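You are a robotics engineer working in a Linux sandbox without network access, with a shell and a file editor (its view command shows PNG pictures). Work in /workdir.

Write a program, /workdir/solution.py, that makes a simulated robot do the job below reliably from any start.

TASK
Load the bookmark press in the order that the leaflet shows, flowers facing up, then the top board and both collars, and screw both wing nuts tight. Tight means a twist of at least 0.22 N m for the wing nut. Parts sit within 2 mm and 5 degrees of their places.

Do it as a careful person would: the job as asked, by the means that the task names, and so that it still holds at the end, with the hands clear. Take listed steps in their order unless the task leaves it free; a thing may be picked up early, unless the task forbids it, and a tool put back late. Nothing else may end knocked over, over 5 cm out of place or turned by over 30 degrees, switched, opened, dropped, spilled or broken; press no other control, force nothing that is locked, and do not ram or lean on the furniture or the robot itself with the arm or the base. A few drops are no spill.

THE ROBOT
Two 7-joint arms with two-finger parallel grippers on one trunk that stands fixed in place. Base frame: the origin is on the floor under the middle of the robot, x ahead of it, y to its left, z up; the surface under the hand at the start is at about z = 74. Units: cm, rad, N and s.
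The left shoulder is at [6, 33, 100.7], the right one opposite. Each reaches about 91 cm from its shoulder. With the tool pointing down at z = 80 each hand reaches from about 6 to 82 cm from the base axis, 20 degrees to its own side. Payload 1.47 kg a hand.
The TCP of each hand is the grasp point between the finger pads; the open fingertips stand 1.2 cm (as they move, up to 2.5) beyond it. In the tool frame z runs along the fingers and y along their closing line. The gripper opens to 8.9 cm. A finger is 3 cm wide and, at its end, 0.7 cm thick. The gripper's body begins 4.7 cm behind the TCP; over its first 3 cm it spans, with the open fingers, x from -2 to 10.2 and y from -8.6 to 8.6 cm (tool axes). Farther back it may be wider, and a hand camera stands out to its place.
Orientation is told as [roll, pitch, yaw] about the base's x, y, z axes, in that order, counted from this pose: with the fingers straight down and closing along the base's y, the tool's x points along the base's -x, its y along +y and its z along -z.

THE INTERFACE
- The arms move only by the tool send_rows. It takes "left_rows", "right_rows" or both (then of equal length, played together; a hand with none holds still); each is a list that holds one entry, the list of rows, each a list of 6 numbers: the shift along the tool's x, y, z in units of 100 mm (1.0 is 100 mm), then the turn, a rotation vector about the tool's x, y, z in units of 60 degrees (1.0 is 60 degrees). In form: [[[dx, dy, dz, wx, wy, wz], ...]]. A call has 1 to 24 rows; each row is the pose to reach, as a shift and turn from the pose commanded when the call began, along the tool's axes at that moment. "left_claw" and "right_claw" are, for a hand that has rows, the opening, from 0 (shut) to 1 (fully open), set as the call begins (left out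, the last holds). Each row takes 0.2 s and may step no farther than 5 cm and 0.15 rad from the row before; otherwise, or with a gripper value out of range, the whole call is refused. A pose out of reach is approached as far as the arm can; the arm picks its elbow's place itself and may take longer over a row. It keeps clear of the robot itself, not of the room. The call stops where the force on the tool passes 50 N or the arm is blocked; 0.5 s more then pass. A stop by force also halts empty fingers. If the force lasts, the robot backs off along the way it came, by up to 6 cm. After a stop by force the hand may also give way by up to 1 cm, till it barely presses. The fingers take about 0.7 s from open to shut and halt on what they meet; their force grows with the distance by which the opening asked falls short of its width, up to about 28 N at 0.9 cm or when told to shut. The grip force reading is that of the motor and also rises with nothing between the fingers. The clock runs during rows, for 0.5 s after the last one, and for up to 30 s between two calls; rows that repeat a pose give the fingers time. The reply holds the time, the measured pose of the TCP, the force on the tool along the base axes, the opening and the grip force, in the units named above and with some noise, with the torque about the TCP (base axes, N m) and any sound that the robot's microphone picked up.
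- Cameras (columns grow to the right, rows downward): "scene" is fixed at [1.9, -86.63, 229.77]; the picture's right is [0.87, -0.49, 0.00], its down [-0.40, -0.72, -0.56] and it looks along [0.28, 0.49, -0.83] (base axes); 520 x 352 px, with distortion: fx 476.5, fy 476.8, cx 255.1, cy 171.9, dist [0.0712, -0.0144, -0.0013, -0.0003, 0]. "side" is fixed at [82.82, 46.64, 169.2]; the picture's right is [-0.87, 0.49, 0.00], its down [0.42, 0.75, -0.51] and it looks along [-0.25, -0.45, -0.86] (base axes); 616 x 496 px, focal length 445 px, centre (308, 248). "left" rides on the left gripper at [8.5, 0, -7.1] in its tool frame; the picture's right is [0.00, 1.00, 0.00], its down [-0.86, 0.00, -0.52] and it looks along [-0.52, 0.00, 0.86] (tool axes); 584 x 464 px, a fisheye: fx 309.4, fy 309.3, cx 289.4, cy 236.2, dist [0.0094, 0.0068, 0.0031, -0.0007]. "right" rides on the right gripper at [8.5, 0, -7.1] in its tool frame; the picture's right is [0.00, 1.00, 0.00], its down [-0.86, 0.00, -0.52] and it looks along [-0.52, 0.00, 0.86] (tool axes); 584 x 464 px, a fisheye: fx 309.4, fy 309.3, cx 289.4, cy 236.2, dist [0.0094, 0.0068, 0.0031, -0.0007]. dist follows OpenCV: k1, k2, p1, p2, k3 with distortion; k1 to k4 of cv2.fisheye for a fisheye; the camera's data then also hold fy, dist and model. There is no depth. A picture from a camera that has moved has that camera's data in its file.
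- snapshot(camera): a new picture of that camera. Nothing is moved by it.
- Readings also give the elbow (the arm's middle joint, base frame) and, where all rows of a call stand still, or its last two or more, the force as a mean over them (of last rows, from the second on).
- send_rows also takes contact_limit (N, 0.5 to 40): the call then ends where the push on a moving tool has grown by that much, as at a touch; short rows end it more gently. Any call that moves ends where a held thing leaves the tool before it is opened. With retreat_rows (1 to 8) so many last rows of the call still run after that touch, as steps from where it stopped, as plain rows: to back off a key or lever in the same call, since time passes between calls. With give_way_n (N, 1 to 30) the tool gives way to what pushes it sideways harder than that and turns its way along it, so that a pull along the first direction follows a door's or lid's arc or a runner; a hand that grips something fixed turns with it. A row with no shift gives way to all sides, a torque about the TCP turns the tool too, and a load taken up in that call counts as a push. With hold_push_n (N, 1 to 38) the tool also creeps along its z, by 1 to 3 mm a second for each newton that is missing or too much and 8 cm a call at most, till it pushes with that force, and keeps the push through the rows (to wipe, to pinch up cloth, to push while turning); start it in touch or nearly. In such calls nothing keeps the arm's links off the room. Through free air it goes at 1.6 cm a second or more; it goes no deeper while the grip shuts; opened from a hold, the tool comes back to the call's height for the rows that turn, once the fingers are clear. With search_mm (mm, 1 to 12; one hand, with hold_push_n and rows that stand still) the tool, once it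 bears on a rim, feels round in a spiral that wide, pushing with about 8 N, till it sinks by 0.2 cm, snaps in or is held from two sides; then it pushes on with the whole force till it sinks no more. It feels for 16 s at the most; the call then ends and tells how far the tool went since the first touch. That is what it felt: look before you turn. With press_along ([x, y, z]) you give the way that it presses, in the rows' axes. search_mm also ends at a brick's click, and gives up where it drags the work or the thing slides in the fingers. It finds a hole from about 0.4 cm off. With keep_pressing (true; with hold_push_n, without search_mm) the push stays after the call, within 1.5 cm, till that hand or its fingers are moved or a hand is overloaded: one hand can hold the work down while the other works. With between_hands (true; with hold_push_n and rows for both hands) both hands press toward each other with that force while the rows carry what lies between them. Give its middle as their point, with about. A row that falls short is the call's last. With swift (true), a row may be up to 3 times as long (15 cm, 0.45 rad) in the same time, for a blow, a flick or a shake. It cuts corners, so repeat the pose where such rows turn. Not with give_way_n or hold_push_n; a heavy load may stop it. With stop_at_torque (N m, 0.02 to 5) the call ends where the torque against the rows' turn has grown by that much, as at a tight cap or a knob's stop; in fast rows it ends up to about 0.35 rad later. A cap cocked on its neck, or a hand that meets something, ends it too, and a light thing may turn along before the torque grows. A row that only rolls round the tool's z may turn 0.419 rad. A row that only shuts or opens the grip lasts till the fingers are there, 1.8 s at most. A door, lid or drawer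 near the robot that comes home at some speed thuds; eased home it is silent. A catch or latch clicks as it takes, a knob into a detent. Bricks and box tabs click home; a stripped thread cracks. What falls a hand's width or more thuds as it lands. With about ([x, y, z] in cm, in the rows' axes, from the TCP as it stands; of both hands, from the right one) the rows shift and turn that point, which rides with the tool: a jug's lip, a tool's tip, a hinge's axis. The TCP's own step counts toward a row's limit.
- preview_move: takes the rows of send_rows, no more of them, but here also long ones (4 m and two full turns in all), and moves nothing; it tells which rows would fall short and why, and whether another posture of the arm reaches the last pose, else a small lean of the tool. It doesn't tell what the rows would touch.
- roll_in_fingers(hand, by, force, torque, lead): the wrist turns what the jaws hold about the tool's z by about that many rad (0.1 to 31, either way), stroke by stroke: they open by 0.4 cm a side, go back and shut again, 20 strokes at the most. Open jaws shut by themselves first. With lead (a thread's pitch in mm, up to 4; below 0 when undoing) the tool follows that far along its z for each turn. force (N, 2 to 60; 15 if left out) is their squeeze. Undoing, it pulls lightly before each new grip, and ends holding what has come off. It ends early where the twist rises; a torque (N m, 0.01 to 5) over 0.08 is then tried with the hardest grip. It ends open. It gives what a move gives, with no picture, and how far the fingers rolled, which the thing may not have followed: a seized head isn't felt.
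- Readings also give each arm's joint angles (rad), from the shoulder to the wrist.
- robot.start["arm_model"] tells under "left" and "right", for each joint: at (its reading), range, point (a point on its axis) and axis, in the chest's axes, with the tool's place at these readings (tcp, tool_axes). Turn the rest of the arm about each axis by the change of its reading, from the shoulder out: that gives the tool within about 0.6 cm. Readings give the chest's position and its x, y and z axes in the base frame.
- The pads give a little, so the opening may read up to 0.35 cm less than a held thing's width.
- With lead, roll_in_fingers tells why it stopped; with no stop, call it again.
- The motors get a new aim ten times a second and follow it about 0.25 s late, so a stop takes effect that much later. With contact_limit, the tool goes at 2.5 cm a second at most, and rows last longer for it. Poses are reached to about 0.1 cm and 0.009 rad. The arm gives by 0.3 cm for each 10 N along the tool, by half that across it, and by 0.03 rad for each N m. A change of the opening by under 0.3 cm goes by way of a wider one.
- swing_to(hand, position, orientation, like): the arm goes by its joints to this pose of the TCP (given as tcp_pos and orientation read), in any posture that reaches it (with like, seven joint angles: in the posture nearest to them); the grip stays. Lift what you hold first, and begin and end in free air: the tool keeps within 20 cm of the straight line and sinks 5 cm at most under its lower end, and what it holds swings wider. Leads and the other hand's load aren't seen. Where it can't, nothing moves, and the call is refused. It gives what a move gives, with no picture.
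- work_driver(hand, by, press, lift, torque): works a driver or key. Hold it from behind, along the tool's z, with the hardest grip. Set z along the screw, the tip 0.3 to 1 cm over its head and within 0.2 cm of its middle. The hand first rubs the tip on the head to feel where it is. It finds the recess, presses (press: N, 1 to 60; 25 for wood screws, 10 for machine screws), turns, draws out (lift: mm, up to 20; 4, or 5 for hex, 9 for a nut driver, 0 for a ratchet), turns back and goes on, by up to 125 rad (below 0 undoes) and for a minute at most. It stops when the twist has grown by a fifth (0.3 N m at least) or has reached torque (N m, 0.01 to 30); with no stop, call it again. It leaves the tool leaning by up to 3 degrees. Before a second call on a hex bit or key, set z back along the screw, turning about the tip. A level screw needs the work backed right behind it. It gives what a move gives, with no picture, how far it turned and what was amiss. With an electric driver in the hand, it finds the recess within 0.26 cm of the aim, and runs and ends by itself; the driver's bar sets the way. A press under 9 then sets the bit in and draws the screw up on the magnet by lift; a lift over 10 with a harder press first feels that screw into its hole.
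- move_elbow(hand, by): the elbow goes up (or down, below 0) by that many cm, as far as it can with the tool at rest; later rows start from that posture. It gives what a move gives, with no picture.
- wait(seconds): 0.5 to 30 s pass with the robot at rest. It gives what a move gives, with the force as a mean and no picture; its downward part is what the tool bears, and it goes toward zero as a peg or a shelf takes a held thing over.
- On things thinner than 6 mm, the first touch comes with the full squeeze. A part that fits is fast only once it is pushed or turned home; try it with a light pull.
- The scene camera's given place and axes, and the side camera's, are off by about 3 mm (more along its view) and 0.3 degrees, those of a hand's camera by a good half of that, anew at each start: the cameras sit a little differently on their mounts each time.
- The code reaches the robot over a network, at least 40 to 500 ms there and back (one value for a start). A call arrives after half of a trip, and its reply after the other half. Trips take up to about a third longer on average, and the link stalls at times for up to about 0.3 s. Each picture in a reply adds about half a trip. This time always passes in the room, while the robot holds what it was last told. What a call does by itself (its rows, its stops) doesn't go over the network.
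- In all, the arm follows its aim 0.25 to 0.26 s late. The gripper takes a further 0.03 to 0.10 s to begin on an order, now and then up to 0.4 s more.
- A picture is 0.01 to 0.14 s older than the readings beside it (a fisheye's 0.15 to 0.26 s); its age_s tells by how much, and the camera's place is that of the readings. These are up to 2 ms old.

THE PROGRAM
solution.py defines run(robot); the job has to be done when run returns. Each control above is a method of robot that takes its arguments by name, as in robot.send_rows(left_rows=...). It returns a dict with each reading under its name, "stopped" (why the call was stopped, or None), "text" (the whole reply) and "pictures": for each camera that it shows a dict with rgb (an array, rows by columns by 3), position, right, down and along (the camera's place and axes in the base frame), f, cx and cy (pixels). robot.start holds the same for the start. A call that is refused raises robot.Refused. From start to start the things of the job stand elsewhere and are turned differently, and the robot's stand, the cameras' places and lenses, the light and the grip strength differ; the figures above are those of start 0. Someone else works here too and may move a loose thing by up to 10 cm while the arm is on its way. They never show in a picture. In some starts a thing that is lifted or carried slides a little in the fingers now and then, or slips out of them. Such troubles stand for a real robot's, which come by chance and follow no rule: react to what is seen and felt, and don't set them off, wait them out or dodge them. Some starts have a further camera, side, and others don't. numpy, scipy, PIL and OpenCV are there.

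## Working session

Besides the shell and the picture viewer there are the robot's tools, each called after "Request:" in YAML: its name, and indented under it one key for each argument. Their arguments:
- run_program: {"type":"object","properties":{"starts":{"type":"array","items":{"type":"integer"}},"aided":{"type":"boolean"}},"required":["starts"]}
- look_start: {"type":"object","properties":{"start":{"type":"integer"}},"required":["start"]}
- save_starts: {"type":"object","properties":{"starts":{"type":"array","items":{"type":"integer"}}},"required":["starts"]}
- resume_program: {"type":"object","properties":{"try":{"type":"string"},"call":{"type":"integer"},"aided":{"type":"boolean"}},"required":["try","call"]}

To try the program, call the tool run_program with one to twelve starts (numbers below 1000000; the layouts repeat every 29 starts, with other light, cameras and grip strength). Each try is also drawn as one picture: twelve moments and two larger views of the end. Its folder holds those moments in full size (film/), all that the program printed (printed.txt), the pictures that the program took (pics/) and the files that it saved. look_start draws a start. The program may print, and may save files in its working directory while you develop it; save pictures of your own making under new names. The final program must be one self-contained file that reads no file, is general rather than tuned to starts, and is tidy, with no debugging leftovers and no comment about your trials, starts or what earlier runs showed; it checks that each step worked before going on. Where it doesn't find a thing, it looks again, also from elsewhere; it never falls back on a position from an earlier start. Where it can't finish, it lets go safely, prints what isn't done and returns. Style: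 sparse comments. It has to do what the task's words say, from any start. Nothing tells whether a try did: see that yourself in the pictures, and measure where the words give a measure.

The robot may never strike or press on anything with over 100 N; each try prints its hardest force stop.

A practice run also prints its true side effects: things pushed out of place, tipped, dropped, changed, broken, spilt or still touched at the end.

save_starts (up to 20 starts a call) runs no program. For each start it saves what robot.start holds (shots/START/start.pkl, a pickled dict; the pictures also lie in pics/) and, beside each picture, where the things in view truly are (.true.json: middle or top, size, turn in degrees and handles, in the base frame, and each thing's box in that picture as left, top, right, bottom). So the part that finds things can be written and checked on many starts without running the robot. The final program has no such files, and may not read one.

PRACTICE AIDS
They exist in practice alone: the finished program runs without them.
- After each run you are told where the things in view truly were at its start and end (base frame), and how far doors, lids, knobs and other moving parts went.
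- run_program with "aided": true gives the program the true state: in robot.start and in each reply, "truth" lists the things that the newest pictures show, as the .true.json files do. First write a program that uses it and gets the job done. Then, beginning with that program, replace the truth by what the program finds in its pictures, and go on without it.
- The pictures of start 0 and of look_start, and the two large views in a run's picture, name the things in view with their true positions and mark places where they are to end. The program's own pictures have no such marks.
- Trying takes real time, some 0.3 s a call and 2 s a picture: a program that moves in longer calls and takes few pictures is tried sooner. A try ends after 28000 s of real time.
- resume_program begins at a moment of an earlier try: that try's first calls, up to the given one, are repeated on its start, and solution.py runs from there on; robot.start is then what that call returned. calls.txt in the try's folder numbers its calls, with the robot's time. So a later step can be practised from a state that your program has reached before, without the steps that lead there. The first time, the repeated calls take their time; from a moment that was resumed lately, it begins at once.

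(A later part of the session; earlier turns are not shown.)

View /workdir/view/a.png

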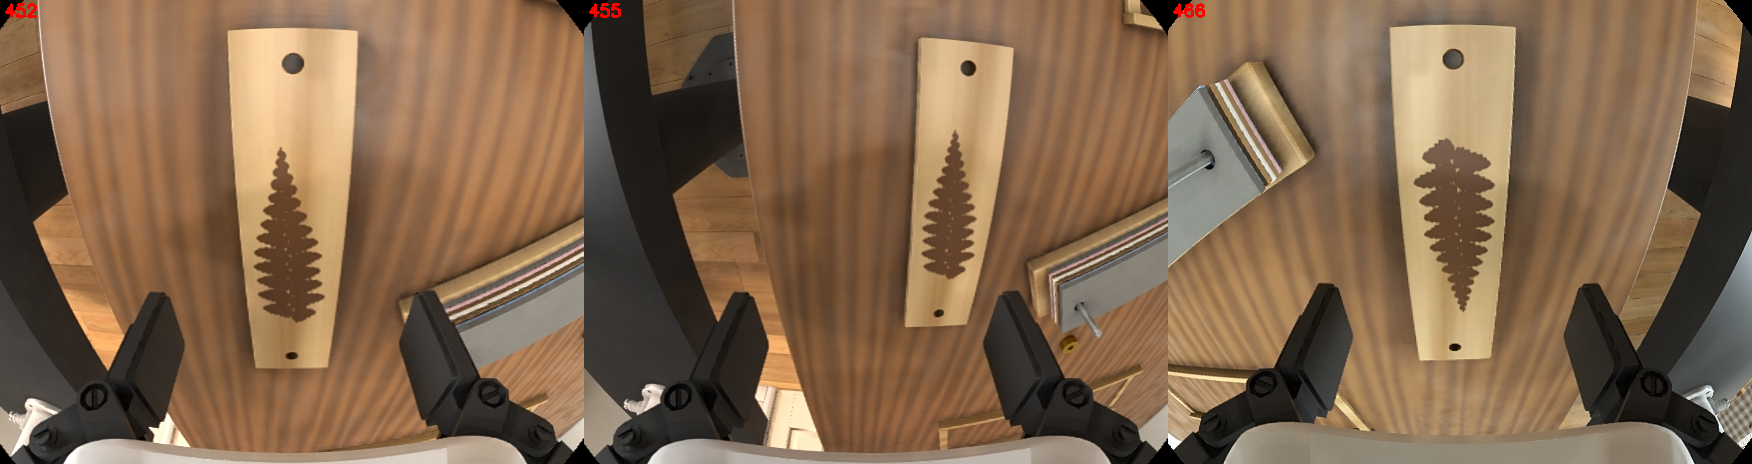

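```bash
cd /workdir && python dev/build.py final && wc -l solution.py && awk 'length>120 {print FILENAME": "FNR": "length}' solution.py; cat src/a_head.py
```

```text
1748 lines
1748 solution.py
solution.py: 850: 126
"""Loads the bookmark press and screws its wing nuts tight. Units: cm, rad, N."""
import contextlib
import functools
import itertools

import cv2
import numpy as np
from scipy.spatial.transform import Rotation

TABLE = 74.0
ORDER = ("felt", "pink", "card", "white", "card", "blue", "felt", "board")
PLAIN = ("card", "felt", "glare")
SIZE = {
    "base": (23.0, 5.8, 1.6), "board": (20.6, 5.2, 1.2), "felt": (20.6, 5.2, 0.5),
    "card": (20.6, 5.2, 0.4), "pink": (20.6, 5.2, 0.3), "white": (20.6, 5.2, 0.3),
    "blue": (20.6, 5.2, 0.3), "collar": (2.0, 2.0, 1.0), "nut": (3.8, 1.5, 2.1),
    "rest": (13.2, 33.0, 1.2),
}
STUD_X, STUD_R, STUD_TOP, TIP_R, HOLE_R = 8.8, 0.3, 7.3, 0.225, 0.425
TIP_Z = TABLE + STUD_TOP
HUB_R, HUB_TOP, LEAD_IN, PITCH = 0.735, 0.88, 0.25, 0.1
RAIL_TOP, RAIL_X, SLOTS = 1.2, 6.2, (-12.3, -4.1, 4.1, 12.3)
FULL_OPENING = 8.86
TIGHT = 0.36
UP = np.array([0.0, 0.0, 1.0])


class Trouble(Exception):
    """A step that could not be done."""


class Lost(Exception):
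    """A part is not where it should be; the argument is where it was last known."""


class Unreached(Exception):
    """An arm did not get to a pose that was thought to be within its reach."""


def vec(*values):
    return np.array(values, float)


def norm(v):
    return np.linalg.norm(v, axis=-1)


def rot(*v):
    return Rotation.from_rotvec(v).as_matrix()


def rotvec(R):
    return Rotation.from_matrix(R).as_rotvec()


def rot_onto(a, b):
    """The least rotation that takes the unit vector a to b."""
    axis = np.cross(a, b)
    return rot(*axis / (norm(axis) + 1e-12) * np.arctan2(norm(axis), a @ b))


def wrap(angle, period=2 * np.pi):
    return (angle + period / 2) % period - period / 2


def heading(angle):
    return vec(np.cos(angle), np.sin(angle), 0)


def grid(*axes):
    return np.stack(np.meshgrid(*axes, indexing="ij"), -1).reshape(-1, len(axes)).astype(float)


def either_way(*sizes):
    return [0.0] + [sign * size for size in sizes for sign in (1, -1)]


class Pose:
    def __init__(self, p, R=np.eye(3)):
        self.p, self.R = np.array(p, float), R

    def __mul__(self, other):
        return Pose(self.at(other.p), self.R @ other.R)

    def at(self, points):
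        return np.asarray(points) @ self.R.T + self.p

    def local(self, points):
        return (np.asarray(points) - self.p) @ self.R

    def inv(self):
        return Pose(-self.p @ self.R, self.R.T)

    def moved(self, shift):
        return Pose(self.p + shift, self.R)

    def turned(self, angle):
        return Pose(self.p, rot(0, 0, angle) @ self.R)

    def raised_to(self, z):
        return Pose([self.p[0], self.p[1], z], self.R)

    @property
    def yaw(self):
        return np.arctan2(self.R[1, 0], self.R[0, 0])

    @property
    def tilt(self):
        return np.arccos(min(1.0, abs(self.R[2, 2])))


def level(x, y, z, yaw=0.0):
    return Pose([x, y, z], rot(0, 0, yaw))


def pointing_down(p, head, lean=0.0, roll=0.0):
    """Tool pose with its camera toward `head` and its fingers leaning that way."""
    return Pose(p, rot(0, 0, head) @ rot(0, -lean, 0) @ rot(np.pi + roll, 0, 0))


def trail(pose, x, *legs):
    """The poses of a flat part that is drawn along by the point x of its middle line, its far end trailing."""
    poses, (p, yaw) = [pose], (pose.at([x, 0, 0]), pose.yaw)
    for leg in legs:
        count = round(20 * norm(leg) / sum(map(norm, legs)))
        for _ in range(count):
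            p, yaw = p + leg / count, yaw + (x and leg / count @ heading(yaw + np.pi / 2) / (x + 10 * np.sign(x)))
            poses.append(level(*p - x * heading(yaw), yaw))
    return poses


def fingertip(opening):
    return np.interp(opening, [0, 1.1, 2.2, 3.63, 5.32, 6.65, 8.88], [2.46, 2.53, 2.52, 2.43, 2.22, 1.94, 1.22])


class Thing:
    """A part, posed by the middle of its underside."""

    def __init__(self, kind, pose, score=0.0, face_down=False):
        self.kind, self.pose, self.score, self.face_down = kind, pose, score, face_down

    def put(self, pose):
        return Thing(self.kind, pose, self.score, self.face_down)

    @property
    def size(self):
        return SIZE[self.kind]

    @property
    def small(self):
        return self.kind in ("collar", "nut")

    def body(self, step=0.6, grow=0.0):
        length, width, height = self.size
        axes = [np.linspace(-d / 2 - grow, d / 2 + grow, int(d / step) + 2) for d in (length, width)]
        return self.pose.at(grid(*axes, [0, height]))

    def covers(self, point, grow=0.0):
        return (abs(self.pose.local(point)[..., :2]) < np.array(self.size[:2]) / 2 + grow).all(-1)
```

```bash
cd /workdir && cat src/b_see.py | head -420
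```

```text
# ---------------------------------------------------------------- seeing


class View:
    """A hand camera's picture. `fix` is that camera's mounting error, shared by its views."""

    def __init__(self, picture, fix, tool, opening):
        self.rgb, self.fix, self.tool = picture["rgb"].astype(np.float32), fix, tool
        u, _, v = np.linalg.svd(np.array([picture[k] for k in ("right", "down", "along")], float).T)
        self.given = Pose(picture["position"], u @ v)
        self.focal = vec(picture["f"], picture.get("fy", picture["f"]))
        self.centre = vec(picture["cx"], picture["cy"])
        self.lens = np.r_[np.array(picture["dist"])[3::-1], 1]
        rows, cols = np.indices(self.rgb.shape[:2])
        self.free = (np.hypot(cols - self.centre[0], rows - self.centre[1]) < 325).astype(np.uint8)
        self.free = cv2.copyMakeBorder(self.free[3:-3, 3:-3], 3, 3, 3, 3, cv2.BORDER_CONSTANT, value=0)
        inner, tip = opening / 2, fingertip(opening)
        self.hide(tool.at(grid([-2, 2], [-4, 0, 4], [-4.4, -6])))
        for side in (-1, 1):
            self.hide(tool.at(grid([-1.65, 1.65], [side * (inner - 0.1), side * (inner + 1.1)], [tip, tip - 4.5])))
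            knuckle = grid([-1.7, 1.7], [side * inner, side * (inner + 2.0)], [tip - 3.9])
            self.hide(tool.at(np.r_[knuckle, grid([-1.7, 1.7], [side * 2.5, side * 7.5], [-5.0, -6.0])]))

    @property
    def camera(self):
        return self.given * Pose(self.fix[:3], rot(*self.fix[3:]))

    def pixel(self, points):
        q = self.camera.local(points)
        r = np.hypot(q[..., 0], q[..., 1]) + 1e-9
        angle = np.minimum(np.arctan2(r, q[..., 2]), 1.5)
        return q[..., :2] * (angle * np.polyval(self.lens, angle ** 2) / r)[..., None] * self.focal + self.centre

    def hide(self, points):
        cv2.fillConvexPoly(self.free, cv2.convexHull(self.pixel(points).round().astype(np.int32)), 0)

    def read(self, image, pixels):
        pixels = pixels.astype(np.float32)
        return cv2.remap(image, pixels[..., 0], pixels[..., 1], cv2.INTER_LINEAR)

    def sees(self, points):
        return self.read(self.free, self.pixel(points)[None])[0] > 0

    def colours(self, points):
        """Log colours at those of the points that are in sight."""
        return np.log(self.read(self.rgb, self.pixel(points)[None])[0][self.sees(points)] + 10)


def line(a, b, count):
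    a, b = np.array(a, float), np.array(b, float)
    return a + (b - a) * ((np.arange(count) + 0.5) / count)[:, None], np.tile((b - a) / norm(b - a), (count, 1))


def arc(x, z, radius, count, middle=0.0, span=2 * np.pi):
    a = middle + span * ((np.arange(count) + 0.5) / count - 0.5)
    return np.c_[x + radius * np.cos(a), radius * np.sin(a), 0 * a + z], np.c_[-np.sin(a), np.cos(a), 0 * a]


def flanks(x, low, high, radius, eye, count):
    side = radius * heading(np.arctan2(eye[1], eye[0] - x) + np.pi / 2)
    return [line(vec(x, 0, low) + s * side, vec(x, 0, high) + s * side, count) for s in (-1, 1)]


def outline(kind, eye):
    """A part's edges as seen from `eye`, in its own axes: features of (points, tangents)."""
    if kind == "tip":
        return [arc(0, 0, TIP_R, 20)]
    if kind == "studs":
        return [arc(x, STUD_TOP, TIP_R, 16) if abs(eye[0] - x) + abs(eye[1]) < 0.45 * (eye[2] - STUD_TOP)
                else join(flanks(x, STUD_TOP - 1.6, STUD_TOP - 0.1, STUD_R, eye, 10)) for x in (-STUD_X, STUD_X)]
    length, width, height = SIZE[kind]
    facing = np.arctan2(eye[1], eye[0])
    if kind == "rest":
        return [join([line([x + d, y - 4, height], [x + d, y + 4, height], 8)
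                      for x in (-RAIL_X, RAIL_X) for d in (-0.38, 0.38)]) for y in SLOTS]
    if kind == "collar":
        return [arc(0, height, 1.0, 32), arc(0, height, 0.35, 14)]
    if kind == "nut":
        hub = [arc(0, HUB_TOP, HUB_R, 20, s * np.pi / 2, 2.4) for s in (-1, 1)]
        foot = [arc(0, 0, HUB_R, 5, facing + s * 0.7, 0.6) for s in (-1, 1)]
        wings = [[line([s * 0.7, y, 1.2], [s * 1.2, y, 2.0], 3) for y in (-0.15, 0.15)]
                 + [line([s * 1.2, y, 2.05], [s * 1.8, y, 2.0], 4) for y in (-0.15, 0.15)] for s in (-1, 1)]
        return [join(hub), join(foot)] + [join(w) for w in wings]
    bevel = 0.05 * (height > 1)
    x, y = length / 2 - bevel, width / 2 - bevel
    features = []
    for s in (-1, 1):
        for a, b, count, outside in (([-x + 0.3, s * y], [x - 0.3, s * y], 32, s * eye[1] > y),
                                     ([s * x, -y + 0.3], [s * x, y - 0.3], 14, s * eye[0] > x)):
            z = height / 2 if outside and height < 1 else height - bevel / 2
            features.append(line(a + [z], b + [z], count))
    if kind == "base":
        return features + outline("studs", eye)
    return features + [arc(s * STUD_X, height, HOLE_R, 12) for s in (-1, 1)]


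def join(features):
    return tuple(np.concatenate(part) for part in zip(*features))


def match_edges(view, thing, reach, faintest=0.03):
    """Searches `reach` pixels across each edge. Gives points, pixel errors, their gradients and features."""
    features = outline(thing.kind, thing.pose.local(view.camera.p))
    label = np.concatenate([np.full(len(f[0]), i) for i, f in enumerate(features)])
    local, tangents = join(features)
    points = thing.pose.at(local)
    pixels = view.pixel(points)
    slope = np.stack([view.pixel(points + 0.01 * axis) - pixels for axis in np.eye(3)], -1) / 0.01
    along = np.einsum("nij,nj->ni", slope, tangents @ thing.pose.R.T)
    along /= norm(along)[:, None] + 1e-9
    across = along[:, ::-1] * [1, -1]
    steps = np.arange(-reach - 1, reach + 1.01, 0.5)
    probes = pixels[:, None] + across[:, None] * steps[:, None]
    profile = sum(view.read(view.rgb, probes + k * along[:, None]) for k in (-0.8, 0, 0.8)) / 3
    strength = norm(tint((profile[:, 2:] - profile[:, :-2]) / (profile.mean(1, keepdims=True) + 25)))
    a, b, c = strength[:, :-2], strength[:, 1:-1], strength[:, 2:]
    peaks = np.sqrt(b) * (b >= a) * (b > c) * np.exp(-0.8 * (steps[2:-2] / reach) ** 2)
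    pick = np.arange(len(points)), peaks.argmax(1)
    error = steps[2:-2][pick[1]] + 0.25 * (a - c)[pick] / np.minimum((a - 2 * b + c)[pick], -1e-6)
    error[(b[pick] < faintest) | (peaks[pick] == 0)] = 99
    seen = view.read(view.free, probes[:, [0, len(steps) // 2, -1]]).all(1)
    return points[seen], error[seen], np.einsum("ni,nij->nj", across, slope)[seen], label[seen]


def tint(change):
    """Weighs a relative change of colour: hue counts for more than brightness, which the wood grain varies."""
    return 1.4 * (change - 0.55 * change.mean(-1, keepdims=True))


def support(view, thing):
    """For each feature in sight, the share of it that the picture bears out."""
    _, error, _, label = match_edges(view, thing, 3, 0.055)
    return {i: np.mean(abs(error[label == i]) < 1.1) for i in set(label) if (label == i).sum() > 4}


def pose_rows(points, gradient, pose):
    return np.c_[gradient @ pose.R, np.cross(points - pose.p, gradient) @ pose.R]


def weights(error, reach):
    return (abs(error) < 50) / (1 + (error / (0.25 * reach)) ** 2) / 0.6 ** 2


def upright(shift, turn):
    return vec(shift, shift, 0.005, 0.001, 0.001, turn)


# How far a part may be off its guessed pose, along and about its own axes.
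FLAT = vec(9, 9, 0.01, 0.001, 0.001, 1)
LOOSE = vec(9, 9, 1, 0.3, 0.1, 1)
FALLEN = vec(9, 9, 2, 0.4, 0.2, 1)
IN_JAWS = vec(1.5, 0.1, 0.3, 0.002, 0.15, 0.02)


def refine(views, thing, slack=FLAT, reaches=(7, 7, 5, 4, 3, 2, 2)):
    """Fits the part's pose to the edges in the pictures."""
    thing, total = thing.put(thing.pose), np.zeros(6)
    for reach in reaches:
        points, error, gradient, _ = join([match_edges(view, thing, reach) for view in views])
        rows, w = pose_rows(points, gradient, thing.pose), weights(error, reach)
        stiffness = np.diag(1 / slack ** 2)
        step = np.linalg.solve(rows.T * w @ rows + stiffness + np.eye(6), rows.T * w @ error - stiffness @ total)
        thing.pose, total = thing.pose * Pose(step[:3], rot(*step[3:])), total + step
    return thing


def calibrate(views, things):
    """Adjusts both cameras' mounting errors together with the poses of level parts."""
    fixes = list({id(v.fix): v.fix for v in views}.values())
    slot = {id(f): 6 * i for i, f in enumerate(fixes + things)}
    slack = np.r_[np.tile([0.3] * 3 + [0.004] * 3, len(fixes)), np.tile(FLAT / 3, len(things))]
    total = np.r_[np.concatenate(fixes), np.zeros(6 * len(things))]
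    for reach in (8, 7, 6, 5, 4, 3, 3, 2, 2, 2):
        lhs, rhs = np.diag(1 / slack ** 2), -total / slack ** 2
        for view, thing in itertools.product(views, things):
            points, error, gradient, _ = match_edges(view, thing, reach)
            rows = np.c_[-pose_rows(points, gradient, view.camera), pose_rows(points, gradient, thing.pose)]
            index = np.r_[slot[id(view.fix)] + np.arange(6), slot[id(thing)] + np.arange(6)]
            w = weights(error, reach)
            lhs[np.ix_(index, index)] += rows.T * w @ rows
            rhs[index] += rows.T * w @ error
        steps = np.linalg.solve(lhs, rhs).reshape(-1, 6)
        total += steps.ravel()
        for fix, step in zip(fixes, steps):
            fix += step
        for thing, step in zip(things, steps[len(fixes):]):
            thing.pose = thing.pose * Pose(step[:3], rot(*step[3:]))


class Plan:
    """A picture redrawn from above at height z, as a field of edge directions."""
    PAD = 45

    def __init__(self, view, z, cell, soft):
        self.z, self.cell = z, cell
        eye = view.camera.p
        span = min(48.0, 2.0 * (eye[2] - z))
        low, high = np.maximum(eye[:2] - span, [15, -75]), np.minimum(eye[:2] + span, [108, 75])
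        x, y = np.meshgrid(*(np.arange(a, b, cell) for a, b in zip(low, high)))
        self.points = np.stack([x, y, 0 * x + z], -1)
        pixels = view.pixel(self.points)
        seen = view.read(view.free, pixels) * (norm(self.points[..., :2] - eye[:2]) < span)
        self.seen = cv2.erode(seen, np.ones((3, 3))) > 0
        image = cv2.GaussianBlur(view.read(cv2.GaussianBlur(view.rgb, (0, 0), 0.6), pixels), (0, 0), 0.7)
        image = tint(np.log(image + 25))
        slope = (cv2.Sobel(image, -1, 0, 1) - 1j * cv2.Sobel(image, -1, 1, 0)) / 8
        field = (slope ** 2).sum(-1) / ((abs(slope) ** 2).sum(-1) + soft ** 2) * self.seen
        self.field = [np.pad(cv2.GaussianBlur(part.astype(np.float32), (0, 0), 0.6), self.PAD)
                      for part in (field.real, field.imag)]

    def response(self, points, tangents):
        """How well a feature fits at each place of the plan."""
        rows, cols = self.seen.shape
        total = np.zeros((rows, cols), np.float32)
        for (j, i), (x, y) in zip(np.rint(points[:, :2] / self.cell).astype(int) + self.PAD, tangents[:, :2]):
            c, s = (part[i:i + rows, j:j + cols] for part in self.field)
            total += cv2.addWeighted(c, x * x - y * y, s, 2 * x * y, 0)
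        return np.maximum(total / len(points), 0) + 0.03

    def candidates(self, features, yaws, floor, apart):
        """The places and yaws at which all the features fit, best first."""
        maps = np.array([np.prod([self.response(p @ rot(0, 0, yaw).T, t @ rot(0, 0, yaw).T) for p, t in features], 0)
                         for yaw in yaws])
        best = maps.max(0) ** (1 / len(features))
        peaks = (best > floor) & (best == cv2.dilate(best, np.ones((int(apart / self.cell) | 1,) * 2)))
        found = [(best[i, j], self.points[i, j], yaws[maps[:, i, j].argmax()]) for i, j in np.argwhere(peaks)]
        return sorted(found, key=lambda f: -f[0])[:16]


PLATE_YAWS = np.arange(60) * np.pi / 60


def rectangle(kind):
    x, y = SIZE[kind][0] / 2, SIZE[kind][1] / 2
    return ([line([-x, s * y, 0], [x, s * y, 0], 14) for s in (-1, 1)]
            + [line([s * x, -y, 0], [s * x, y, 0], 6) for s in (-1, 1)])


def hues(colours):
    """Green and blue against red."""
    return colours[..., 1] - colours[..., 0], colours[..., 2] - colours[..., 0]


def plate_kind(view, pose, height):
    """Tells the plates apart by their flowers and colour. None if too little of the face is in sight."""
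    face, middle, rims = (view.colours(pose.at(grid(np.linspace(-x, x, 40), ys, [height])))
                          for x, ys in ((7.5, np.linspace(-2, 2, 11)), (3, [-0.5, 0, 0.5]), (3, [-2.3, 2.3])))
    if len(face) < 300 or min(len(middle), len(rims)) < 40:
        return None
    green, blue = hues(face)
    if np.mean((green < -0.25) & (blue > green + 0.35)) > 0.1:
        return "white"
    leaves = np.mean((green > 0.05) & (blue < green - 0.25))
    if np.percentile(blue, 40) > -0.3 and np.mean(blue < green - 0.3) > 0.03:
        return "pink" if leaves > 0.11 else "blue"
    if leaves > 0.11:
        return "pink"
    if np.median(middle[:, 1]) < np.median(rims[:, 1]) - 0.35:
        return "board"
    if np.median(face[:, 0]) > np.log(255):
        return "glare"
    return "felt" if np.median(blue) > -0.45 else "card"


def quality(view, thing, hidden=0):
    """The share of the part's outline that the picture bears out; 0 if more than `hidden` features are unseen."""
    shares = list(support(view, thing).values())
    if len(shares) < len(outline(thing.kind, UP)) - hidden:
        return 0.0
    return float(np.mean(shares))


def borne_out(view, plate):
    return quality(view, plate, hidden=2) > 0.75 and min(support(view, plate).values()) > 0.25


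def misfit(views, thing):
    return np.minimum(abs(np.concatenate([match_edges(view, thing, 3)[1] for view in views])), 1.5).mean()


def lay_flat(views, thing):
    """Refits a plate as lying level, if it nearly does so on the table or on a rest."""
    for z in (TABLE, TABLE + RAIL_TOP):
        if abs(thing.pose.p[2] - z) < 0.5 and thing.pose.tilt < 0.2:
            flat = refine(views, thing.put(level(*thing.pose.p[:2], z, thing.pose.yaw)), FLAT, (5, 4, 3, 2, 2))
            if misfit(views, flat) < misfit(views, thing) + 0.08:
                return flat
    return thing


def best_fit(views, guesses, reaches):
    """The best of the fits from these guesses and from the last one rolled, since a side may pass for an edge."""
    pivot = Pose([0, 0, guesses[-1].size[2]])
    rolled = [guesses[-1].put(guesses[-1].pose * pivot * Pose([0, 0, 0], rot(roll, 0, 0)) * pivot.inv())
              for roll in (-0.24, -0.12, 0.12, 0.24)]
    fits = [refine(views, guess, LOOSE, reaches) for guess in guesses + rolled]
    return lay_flat(views, max(fits, key=lambda fit: sum(quality(view, fit, 4) for view in views)))


def fit_plate(view, guess):
    """The plate that lies about as the guess does, of whatever kind its face shows; None if there is none."""
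    guess = refine([view], guess, LOOSE, (4, 4, 3, 3, 2, 2))
    kind = quality(view, guess) > 0.7 and plate_kind(view, guess.pose, guess.size[2])
    if kind not in ORDER:
        return None
    plate = Thing(kind, guess.pose * Pose([0, 0, guess.size[2] - SIZE[kind][2]]))
    plate = lay_flat([view], refine([view], plate, LOOSE, (4, 3, 3, 2, 2)))
    plate.score = quality(view, plate)
    whole = plate.score > 0.8 and min(support(view, plate).values()) > 0.3
    return plate if whole and -1.2 < plate.body(30)[:, 2].min() - TABLE < 2.8 else None


def spot_plates(view):
    plan, found = Plan(view, TABLE + 1.6, 0.3, 0.07), []
    for score, p, yaw in plan.candidates(rectangle("card"), PLATE_YAWS, 0.24, 2.5):
        shapes = [("card", 0)] + [("board", roll) for roll in either_way(0.3) if score > 0.35]
        fits = (fit_plate(view, Thing(kind, level(*p, yaw) * Pose([0, 0, -SIZE[kind][2]], rot(roll, 0, 0))))
                for kind, roll in shapes)
        found += itertools.islice(filter(None, fits), 1)
    return distinct(found)


def spot_fallen(views, kind, about):
    """Plates near a place that may be of that kind, the likeliest first: lying, leaning or propped on a stud."""
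    found = []
    postures = {TABLE + 2: grid(either_way(0.55), [0], [0]), TIP_Z - 1.5: grid([0], either_way(0.35), [0])}
    for view, (z, tilts) in itertools.product(views, postures.items()):
        places = Plan(view, z, 0.3, 0.07).candidates(rectangle(kind), PLATE_YAWS, 0.12, 1.8)
        for (_, p, yaw), tilt in itertools.product(places, tilts):
            if norm((p - about)[:2]) < 16:
                guess = Thing(kind, level(*p, yaw) * Pose([0, 0, -0.4], rot(*tilt)))
                plate = refine(views, guess, FALLEN, (16, 14, 12, 10, 8, 6, 4, 3, 2))
                plate.score = np.mean([quality(other, plate, 3) for other in views])
                if plate.score > 0.65:
                    found.append(plate)
    ranked = []
    for plate in (lay_flat(views, plate) for plate in distinct(found, coincide)):
        faces = [plate_kind(view, plate.pose, plate.size[2]) for view in views]
        if kind in faces or 2 * sum(face in PLAIN for face in faces) > len(faces):
            plate.face_down = kind not in (*faces, *PLAIN)
            ranked.append((norm((plate.pose.p - about)[:2]) - 20 * faces.count(kind), plate))
    return [plate for _, plate in sorted(ranked, key=lambda entry: entry[0])]


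def looks_like(view, plate):
    """False if the face is that of another kind of plate. Bare wood, card and felt may look alike."""
    alike = PLAIN if plate.kind in (*PLAIN, "base") else (plate.kind,)
    return plate_kind(view, plate.pose, plate.size[2]) in (None, *alike)


def spot_press(view, kind="base", z=TABLE):
    """The press, by its uppermost part, which is of that kind and has its underside at z."""
    plan, found = Plan(view, z + SIZE[kind][2], 0.3, 0.07), []
    for _, p, yaw in plan.candidates(rectangle(kind), PLATE_YAWS, 0.24, 2.5):
        top = refine([view], Thing(kind, level(*p[:2], z, yaw)), FLAT, (5, 4, 3, 3, 2, 2))
        studs = 1.0 if kind == "board" else quality(view, Thing("studs", top.pose.raised_to(TABLE)), 1)
        top.score = (2 * edge_share(view, top) + studs) / 3
        if top.score > 0.75 and looks_like(view, top):
            found.append(top)
    return distinct(found)


def edge_share(view, plate):
    """How well the picture bears out a plate's sides and ends, of which one may be out of sight."""
    shares = [share for feature, share in support(view, plate).items() if feature < 4]
    return float(np.mean(shares)) if len(shares) > 2 else 0.0


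def spot_tip(view, expected, reach=0.45):
    """Where the bright tip of a stud is, seen from above; None if it isn't near the expected place."""
    shifts = grid(*[np.arange(-reach, reach + 0.01, 0.03)] * 2, [0])
    disc, rim = (view.read(view.rgb, view.pixel(expected + shifts[:, None] + ring)).min(-1) for ring in
                 (np.r_[arc(0, 0, 0.16, 10)[0], arc(0, 0, 0.06, 3)[0]], arc(0, 0, 0.275, 16)[0]))
    score = np.log((np.percentile(disc, 20, axis=1) + 20) / (np.percentile(rim, 75, axis=1) + 20))
    tip = refine([view], Thing("tip", Pose(expected + shifts[score.argmax()])), FLAT, (2, 2, 2))
    debug("tip", tip.pose.p - expected, score.max(), quality(view, tip))  #DBG
    return tip.pose.p if score.max() > 0.15 and score.max() + quality(view, tip) > 0.8 else None


def wing_yaw(view, nut):
    """The yaw at which the most grey lies where the tops of the wings would be."""
    tops = np.array([[s * x, 0, z] for s in (-1, 1) for x, z in ((0.9, 1.6), (1.1, 1.9), (1.35, 2.1), (1.6, 2.05))])
    yaws = np.arange(45) * np.pi / 45
    points = np.array([(nut.pose * level(0, 0, 0, yaw)).at(tops) for yaw in yaws])
    blue = np.log(view.read(view.rgb, view.pixel(points)) + 10) @ vec(-0.7, 0, 1)
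    return yaws[blue.mean(1).argmax()]


def small_kind(view, p):
    """Whether the ring round `p` is brass or steel, as against what lies about it."""
    ring, about = view.colours(p + arc(0, 0, 0.52, 16)[0]), view.colours(p + arc(0, 0, 2.3, 24)[0])
    if len(ring) < 12 or len(about) < 12:
        return None
    green, blue = hues(np.median(ring, 0))
    table_green, table_blue = hues(np.median(about, 0))
    if not (-0.55 < table_green < -0.03 and table_blue < -0.15):
        return None
    if np.median(ring[:, :2]) > np.log(255):
        return "glare"
    if blue - green < table_blue - table_green - 0.12 or (green > table_green + 0.1 and blue < green - 0.3):
        return "collar"
    return "nut" if blue > table_blue + 0.2 and blue > -0.45 else None


def fit_small(view, kind, p, reaches):
    part = Thing(kind, level(*p))
    if kind == "nut":
        part.pose = level(*p, wing_yaw(view, part))
    return refine([view], part, FLAT, reaches)


def spot_small(view, z=TABLE):
    """The collars and nuts that stand at that height."""
    plan, found = Plan(view, z + 0.95, 0.12, 0.1), []
    for kind, radius in (("collar", 1.0), ("nut", HUB_R)):
        rings = [arc(0, 0, radius, 8, a, np.pi / 2) for a in np.arange(4) * np.pi / 2] + [arc(0, 0, 0.33, 8)]
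        for score, p, _ in plan.candidates(rings, [0], 0.3, 1.5):
            if small_kind(view, p) in (kind, "glare"):
                part = fit_small(view, kind, [*p[:2], z], (3, 3, 2, 2))
                part.score = score + 0.3 * quality(view, part)
```

```bash
cd /workdir && cat src/b_see.py | tail -n +421; cat src/c_arm.py
```

```text
                if part.score > 0.55:
                    found.append(part)
    return distinct(found)


def same_place(a, b):
    return a.small == b.small and norm((a.pose.p - b.pose.p)[:2]) < (1.5 if a.small else 3.5)


def coincide(a, b):
    return norm(a.pose.p - b.pose.p) < 0.8 and abs(wrap(a.pose.yaw - b.pose.yaw, np.pi)) < 0.06


def distinct(things, same=same_place):
    """Keeps the best of those that claim the same place."""
    kept = []
    for thing in sorted(things, key=lambda t: -t.score):
        if not any(same(thing, other) for other in kept):
            kept.append(thing)
    return kept


def spot_rests(views, plates):
    """The rests under the plates that lie on rails."""
    rests = []
    for plate in plates:
        if abs(plate.pose.p[2] - TABLE - RAIL_TOP) < 0.15 and plate.pose.tilt < 0.02:
            for y in SLOTS:
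                rest = Thing("rest", (plate.pose * Pose([0, -y, 0])).raised_to(TABLE))
                slots = rest.pose.at(grid([0], SLOTS, [RAIL_TOP]))
                shares = [support(view, rest) for view in views]
                rest.score = sum(2.0 if min(norm(p.pose.p - slot) for p in plates) < 0.8
                                 else np.mean([s[i] for s in shares if i in s] or [0]) for i, slot in enumerate(slots))
                rests.append(rest)
    kept = []
    for rest in sorted(rests, key=lambda t: -t.score):
        if rest.score > 4.5 and all(norm(rest.pose.p - other.pose.p) > 27 for other in kept):
            kept.append(rest)
    return kept


def spot_leaflet(views):
    """The middle of the leaflet's lower edge: a long step from wood to white paper."""
    cell = 0.5
    x, y = np.meshgrid(np.arange(60, 105, cell), np.arange(-65, 65, cell))
    white, count = np.zeros(x.shape), np.full(x.shape, 0.1)
    for view in views:
        pixels = view.pixel(np.stack([x, y, 0 * x + TABLE], -1))
        seen = view.read(view.free, pixels)
        white += seen * (hues(np.log(view.read(view.rgb, pixels) + 10))[1] > -0.33)
        count += seen
    best, edge, beside = (0.5, None), np.arange(-20.5, 21, cell), [-24, -23, -22, 22, 23, 24]
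    for yaw in np.linspace(-0.3, 0.3, 21):
        kernel = np.zeros((111, 111))
        for xs, ys, weight in (([0.5, 1], edge, 1), ([-0.5, -1], edge, -0.7), ([0.5, 1], beside, -0.3)):
            index = np.rint(level(0, 0, 0, yaw).at(grid(xs, ys, [0]))[:, 1::-1] / cell).astype(int) + 55
            np.add.at(kernel, tuple(index.T), weight / len(index))
        score = cv2.filter2D(white / count, -1, kernel, borderType=cv2.BORDER_CONSTANT)
        if score.max() > best[0]:
            best = score.max(), level(x.flat[score.argmax()], y.flat[score.argmax()], TABLE, yaw)
    return best[1]


# ---------------------------------------------------------------- moving


GIVE, SPLAY = 0.05, 0.027  # cm per N of downward push: up, and away from the shoulder
TWIST_RANGE, FINGER_TAPER = 2.5, 0.38


def head_and_lean(R):
    lean = rot_onto(-UP, R[:, 2])
    x = lean.T @ R[:, 0]
    return np.arctan2(x[1], x[0]), rotvec(lean)


def turn_between(a, b):
    return norm(rotvec(a.R.T @ b.R))


class Arm:
    def __init__(self, robot, side):
        self.robot, self.side, self.reply = robot, side, robot.start
        self.sign = 1 if side == "left" else -1
        self.shoulder = vec(6, 33 * self.sign, 100.7)
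        self.home = pointing_down([27, 46 * self.sign, 102], 0.55 * self.sign)
        self.fix = np.zeros(6)
        self.aim, self.doubt, self.push = self.pose, np.full(3, 0.01), 0.0
        self.dead_ends = []
        self.held, self.held_width = None, 0.0

    def reading(self, name):
        return np.array(self.reply[f"{self.side}_{name}"], float)

    @property
    def pose(self):
        turn = Rotation.from_euler("xyz", self.reading("orientation")).as_matrix()
        return Pose(self.reading("tcp_pos"), turn @ np.diag([-1.0, 1, -1]))

    @property
    def opening(self):
        return float(self.reading("opening"))

    @property
    def elbow_sag(self):
        """How far the elbow has swung from its highest place."""
        axis = self.pose.at([0, 0, -24.7]) - self.shoulder
        top, now = np.cross(axis, UP), np.cross(axis, self.reading("elbow") - self.shoulder)
        return np.arctan2(norm(np.cross(top, now)), top @ now)

    def bearing(self, p):
        return np.arctan2(p[..., 1] - self.shoulder[1], p[..., 0] - self.shoulder[0])

    def twist(self, p, R):
        """The last joint's angle, nearly: how far the camera is turned from pointing away from the shoulder."""
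        return wrap(np.arctan2(R[..., 1, 0], R[..., 0, 0]) - self.bearing(p))

    def spare_reach(self, p, R):
        z = R[..., 2]
        wrist = p - 24.7 * z - self.shoulder
        along = (wrist * z).sum(-1)
        return 64.88 - np.hypot(along, norm(wrist - along[..., None] * z) - 7.6)

    def reaches(self, p, R, spare=0.7):
        possible = (self.spare_reach(p, R) > spare) & (abs(self.twist(p, R)) < TWIST_RANGE)
        for pose in self.dead_ends:
            possible &= (norm(p - pose.p) > 4) | ((R * pose.R).sum((-2, -1)) < 2.9)
        return possible & (norm((p - self.shoulder)[..., :2]) > 24)

    def can_be_at(self, tool, rise, boxes, cloud, gap=0.25):
        """Whether the pose, and the one that much above it, are within reach and clear of the cloud."""
        way = [tool, tool.moved(rise * UP)]
        return all(self.reaches(pose.p, pose.R) and clearance(pose, boxes, cloud) > gap for pose in way)

    def is_at(self, pose):
        return norm(self.pose.p - pose.p) < 0.9 and turn_between(self.pose, pose) < 0.04

    def steps(self, start, end, stride=4.5, ease=False):
        """A straight way, on which the wrist turns the way that keeps it from its stop."""
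        ends = []
        for pose in (start, end):
            head, lean = head_and_lean(pose.R)
            ends.append(np.r_[pose.p, self.bearing(pose.p) + wrap(head - self.bearing(pose.p)), lean])
        change = ends[1] - ends[0]
        count = np.ceil(max(1, norm(change[:3]) / stride, (abs(change[3]) + norm(change[4:])) / 0.14))
        slowing = count - 0.5 ** np.arange(1, 6) if ease and norm(change[:3]) > 0.5 * count else []
        way = ends[0] + change * np.r_[np.arange(1, count), slowing, count][:, None] / count
        return [Pose(q[:3], rot(*q[4:]) @ pointing_down(q[:3], q[3]).R) for q in way]

    def follow(self, aim, scatter, unsure=0.0):
        """Keeps track of the commanded pose, from which rows count. The readings scatter about it."""
        off, load = self.pose.p - aim.p, max(0.0, norm(self.reading("ft_force")) - 2)
        self.doubt += np.square(unsure) + 2e-5 + (norm(off) > 0.9 + GIVE * load)
        share = self.doubt / (self.doubt + scatter ** 2 + (0.3 * load) ** 2)
        self.doubt *= 1 - share
        turn = rotvec(self.pose.R @ aim.R.T)
        turned = norm(turn) > 0.012 + 0.05 * norm(self.reading("wrist_torque"))
        self.aim = Pose(aim.p + share * off, rot(*turn * (1 if turned else share[0])) @ aim.R)

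    def play(self, poses, opening=None, **options):
        """Sends the poses as rows; gives the reason if they were stopped or fell short."""
        if opening is not None:
            options[f"{self.side}_claw"] = float(np.clip(opening / FULL_OPENING, 0, 1))
        before, self.push = self.push, options.get("hold_push_n", 0.0)
        if self.push:
            splay = SPLAY * (self.push - before) * heading(self.bearing(self.aim.p))
            poses = [pose.moved(-min(1, 0.4 * row) * splay) for row, pose in enumerate(poses, 1)]
        for first in range(0, len(poses), 24):
            part = poses[first:first + 24]
            rows = [self.aim.inv() * pose for pose in part]
            numbers = [np.r_[row.p / 10, rotvec(row.R) / (np.pi / 3)].tolist() for row in rows]
            self.reply = self.robot.send_rows(**{f"{self.side}_rows": [numbers]}, **options)
            stopped = self.reply["stopped"]
            debug_move(self, part, options)  #DBG
            if stopped and "row's line" not in stopped:
                self.aim, self.doubt, self.push = self.pose, np.full(3, 1e-3), 0.0
            elif stopped or self.push:
                push = self.reading("ft_force")[2]
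                self.follow(part[-1].raised_to(self.pose.p[2] - GIVE * push), 0.06, (0.06 + 0.03 * push) * UP)
            else:
                strides = norm(np.diff([np.zeros(3)] + [row.p for row in rows], axis=0))
                scatter, unsure = (0.06 + 0.05 * strides[-4:].max(), 0.035) if strides.any() else (0.2, 0.0)
                self.follow(part[-1], scatter, unsure)
                stopped = None if self.is_at(part[-1]) or not strides.any() else "fell short"
            if self.held and (stopped or self.opening < 0.7 * self.held_width):
                self.check_hold()
            if stopped:
                return stopped
        return None

    def rest(self, seconds=0.5):
        self.reply = self.robot.wait(seconds=seconds)

    def check_hold(self):
        self.rest()
        if self.opening < (0.15 if self.held.small else 4):
            where, self.held = (self.pose * self.held.pose).p, None
            raise Lost(where)

    def go(self, *corners, opening=None, stride=4.5, **options):
        poses = [self.aim]
        for corner in corners:
            poses += self.steps(poses[-1], corner, stride, ease=corner is corners[-1]) + [corner]
        return self.play(poses[1:], opening, **options)

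    def rise(self, height, **options):
        return self.go(self.aim.moved(height * UP), **options)

    def feel_to(self, *corners, limit=4.0):
        """Moves slowly and stops at a touch."""
        return self.go(*corners, stride=0.4, contact_limit=limit)

    def roll(self, angle, step, pause=0, opening=None, **options):
        """Turns the upright hand clockwise, as seen from above."""
        angles = np.linspace(0, -angle, int(np.ceil(abs(angle) / step)) + 1)[1:]
        return self.play([self.aim] * pause + [self.aim.turned(a) for a in angles], opening, **options)

    def wriggle(self):
        """Rubs what it holds round in small circles, pressing lightly, so that it finds its way onto a stud."""
        shifts = [0.17 * np.sin(np.pi * t) * heading(8 * np.pi * t) for t in np.linspace(0, 1, 24)]
        self.play([self.aim.moved(shift) for shift in shifts], hold_push_n=2.5)

    def bear_down(self, push, sideways=0.0):
        """Presses down, and shifts so that the level part of the push comes nearer to `sideways`."""
        shift = 0.02 * (self.reading("ft_force") + sideways) * [1, 1, 0]
        self.play([self.aim.moved(shift)] * 3, hold_push_n=push)

    def ease_off(self):
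        """Takes the push away by degrees, so that nothing springs aside."""
        while self.push > 3:
            self.bear_down(max(1.0, self.push - 6))
        self.go(Pose(self.pose.p, self.aim.R))

    def set_jaws(self, opening):
        self.play([self.aim] * 4, opening)

    def shut_on(self, grip):
        """Shuts in two stages, so that fingers which miss the part, and grow longer, don't ram the table."""
        for opening in (0.7 * grip.width, 0):
            self.set_jaws(opening)
            if not 0.8 * grip.width - 0.3 < self.opening < grip.width + (3 if grip.skew else 0.4):
                return False
        return True

    def let_go(self, opening):
        self.held = None
        self.set_jaws(opening)

    def raise_elbow(self):
        self.reply = self.robot.move_elbow(hand=self.side, by=20)
        debug("elbow", self.elbow_sag, self.pose.p - self.aim.p, self.reply["text"][:200])  #DBG
        self.follow(self.aim, 0.1, 0.06)

    def swing_home(self):
        euler = Rotation.from_matrix(self.home.R @ np.diag([-1.0, 1, -1])).as_euler("xyz")
        self.reply = self.robot.swing_to(hand=self.side, position=self.home.p.tolist(), orientation=euler.tolist(),
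                                         like=[-0.55, 0, 0, 2, 0, 1.2, 0])
        self.follow(self.home, 0.1)

    def look(self):
        picture = self.robot.snapshot(camera=self.side)["pictures"][self.side]
        debug_look(self)  #DBG
        return View(picture, self.fix, self.pose, self.opening)


def hand_boxes(opening, held=None):
    """The gripper, and what it holds, as boxes: (pose in the tool's axes, low corner, high corner)."""
    tip, inner = fingertip(opening), opening / 2
    boxes = [([-2.2, -8.6, -8], [2.2, 8.6, -4.7]), ([0, -4.5, -12], [10.2, 4.5, -4.7]), ([-5, -6, -27], [9, 6, -7.7]),
             ([-1.6, -inner - 2.2, -5], [1.6, inner + 2.2, tip - 3.7]),
             ([-1.5, inner, -4], [1.5, inner + 0.75, tip]), ([-1.5, -inner - 0.75, -4], [1.5, -inner, tip])]
    boxes = [(Pose([0, 0, 0]), vec(*low), vec(*high)) for low, high in boxes]
    boxes += [(Pose([0, side * (inner + 0.4), tip], rot(side * FINGER_TAPER, 0, 0)), vec(-1.5, -0.3, -4), vec(1.5, 0.3, -0.2))
              for side in (-1, 1)]
    return boxes + [part_box(held)] if held else boxes


def part_box(thing):
    half = np.array(thing.size[:2]) / 2
    return thing.pose, np.r_[-half, 0], np.r_[half, STUD_TOP]


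def clearance(tool, boxes, cloud):
    """The least distance from the boxes, riding on the tool, to the points of the cloud."""
    near = tool.local(cloud[(abs(cloud[:, :2] - tool.p[:2]) < 26).all(1)])
    gaps = [9.0]
    for pose, low, high in boxes if len(near) else ():
        points = pose.local(near)
        gaps.append(norm(np.maximum(np.maximum(low - points, points - high), 0)).min())
    return min(gaps)


def room_round(thing, cloud):
    return clearance(thing.pose, [part_box(Thing(thing.kind, Pose([0, 0, 0])))], cloud)


def finger_corners(opening):
    return grid([-1.5, 1.5], [-opening / 2 - 0.7, -opening / 2, opening / 2, opening / 2 + 0.7], [fingertip(opening)])


class Grip:
    """A way to hold a part: the tool's pose in the part's axes. Only a plain one will do to fit the part."""

    def __init__(self, kind, cost, head, lean=0.0, roll=0.0, skew=0.0, offset=0.0, depth=0.0):
        length, width, height = SIZE[kind]
        across = {"collar": 2.0, "nut": 3.8 if abs(skew) > 1 else 1.4}.get(kind, width)
        self.cost, self.skew, self.width = cost, skew, across
        self.plain = not (roll or skew) and (lean <= 0.2 and abs(offset) <= 2.5 if length > 5 else not (lean or offset))
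        if length > 5:
            self.opening = min(FULL_OPENING, (width + 3 * abs(np.sin(skew))) / np.cos(skew) + 1.4)
        else:
            self.opening = 5.6 if skew else across + 2.0
        R = pointing_down([0, 0, 0], head + skew, lean, roll).R
        bite = R @ vec(-1.5 * min(1, lean / 0.6), 0, fingertip(across))
        lowest = (grid([-1.5], [-across / 2, across / 2], [fingertip(across)]) @ R.T)[:, 2].max()
        self.pose = Pose(offset * heading(head) + [-bite[0], -bite[1], height - depth - lowest], R)
        self.feet = self.pose.at(np.r_[finger_corners(across), finger_corners(self.opening)])


@functools.lru_cache(None)
def grips(kind):
    """All the grips for a kind of part, the best first."""
    leans, height = (0, 0.1, 0.2, 0.35, 0.5, 0.65, 0.8, 0.95), SIZE[kind][2]
    if kind == "collar":
        ways = [Grip(kind, 4 * lean + abs(offset), head, lean, offset=offset, depth=0.85)
                for head in np.arange(24) * np.pi / 12 for lean in leans for offset in either_way(0.7)]
    elif kind == "nut":
        ways = [Grip(kind, 4 * lean + 3 * abs(skew), head, lean, skew=skew, depth=1.9) for head in (0, np.pi)
                for lean in leans for skew in either_way(0.25, 0.5, 1.35, 1.57)]
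    else:
        depths = (height - 0.2, 0.65, 0.35) if height > 1 else (height + 0.35, height - 0.03)
        rolls, skews, offsets = either_way(0.08, 0.2, 0.4), either_way(0.2, 0.4, 0.55), either_way(2.3, 4.5, 6.5)
        ways = []
        for head, lean, roll, skew, offset, depth in grid((0, np.pi), leans, rolls, skews, offsets, depths):
            cost = 3 * lean + 9 * abs(roll) + 7 * abs(skew) + 0.2 * abs(offset) + 2 * (depths[0] - depth)
            if cost < 10.5 and (abs(roll) < 0.3 or not skew):
                ways.append(Grip(kind, cost, head, lean, roll, skew, offset, depth))
    ways.sort(key=lambda way: way.cost)
    return ways, np.array([way.pose.p for way in ways]), np.array([way.pose.R for way in ways])
```

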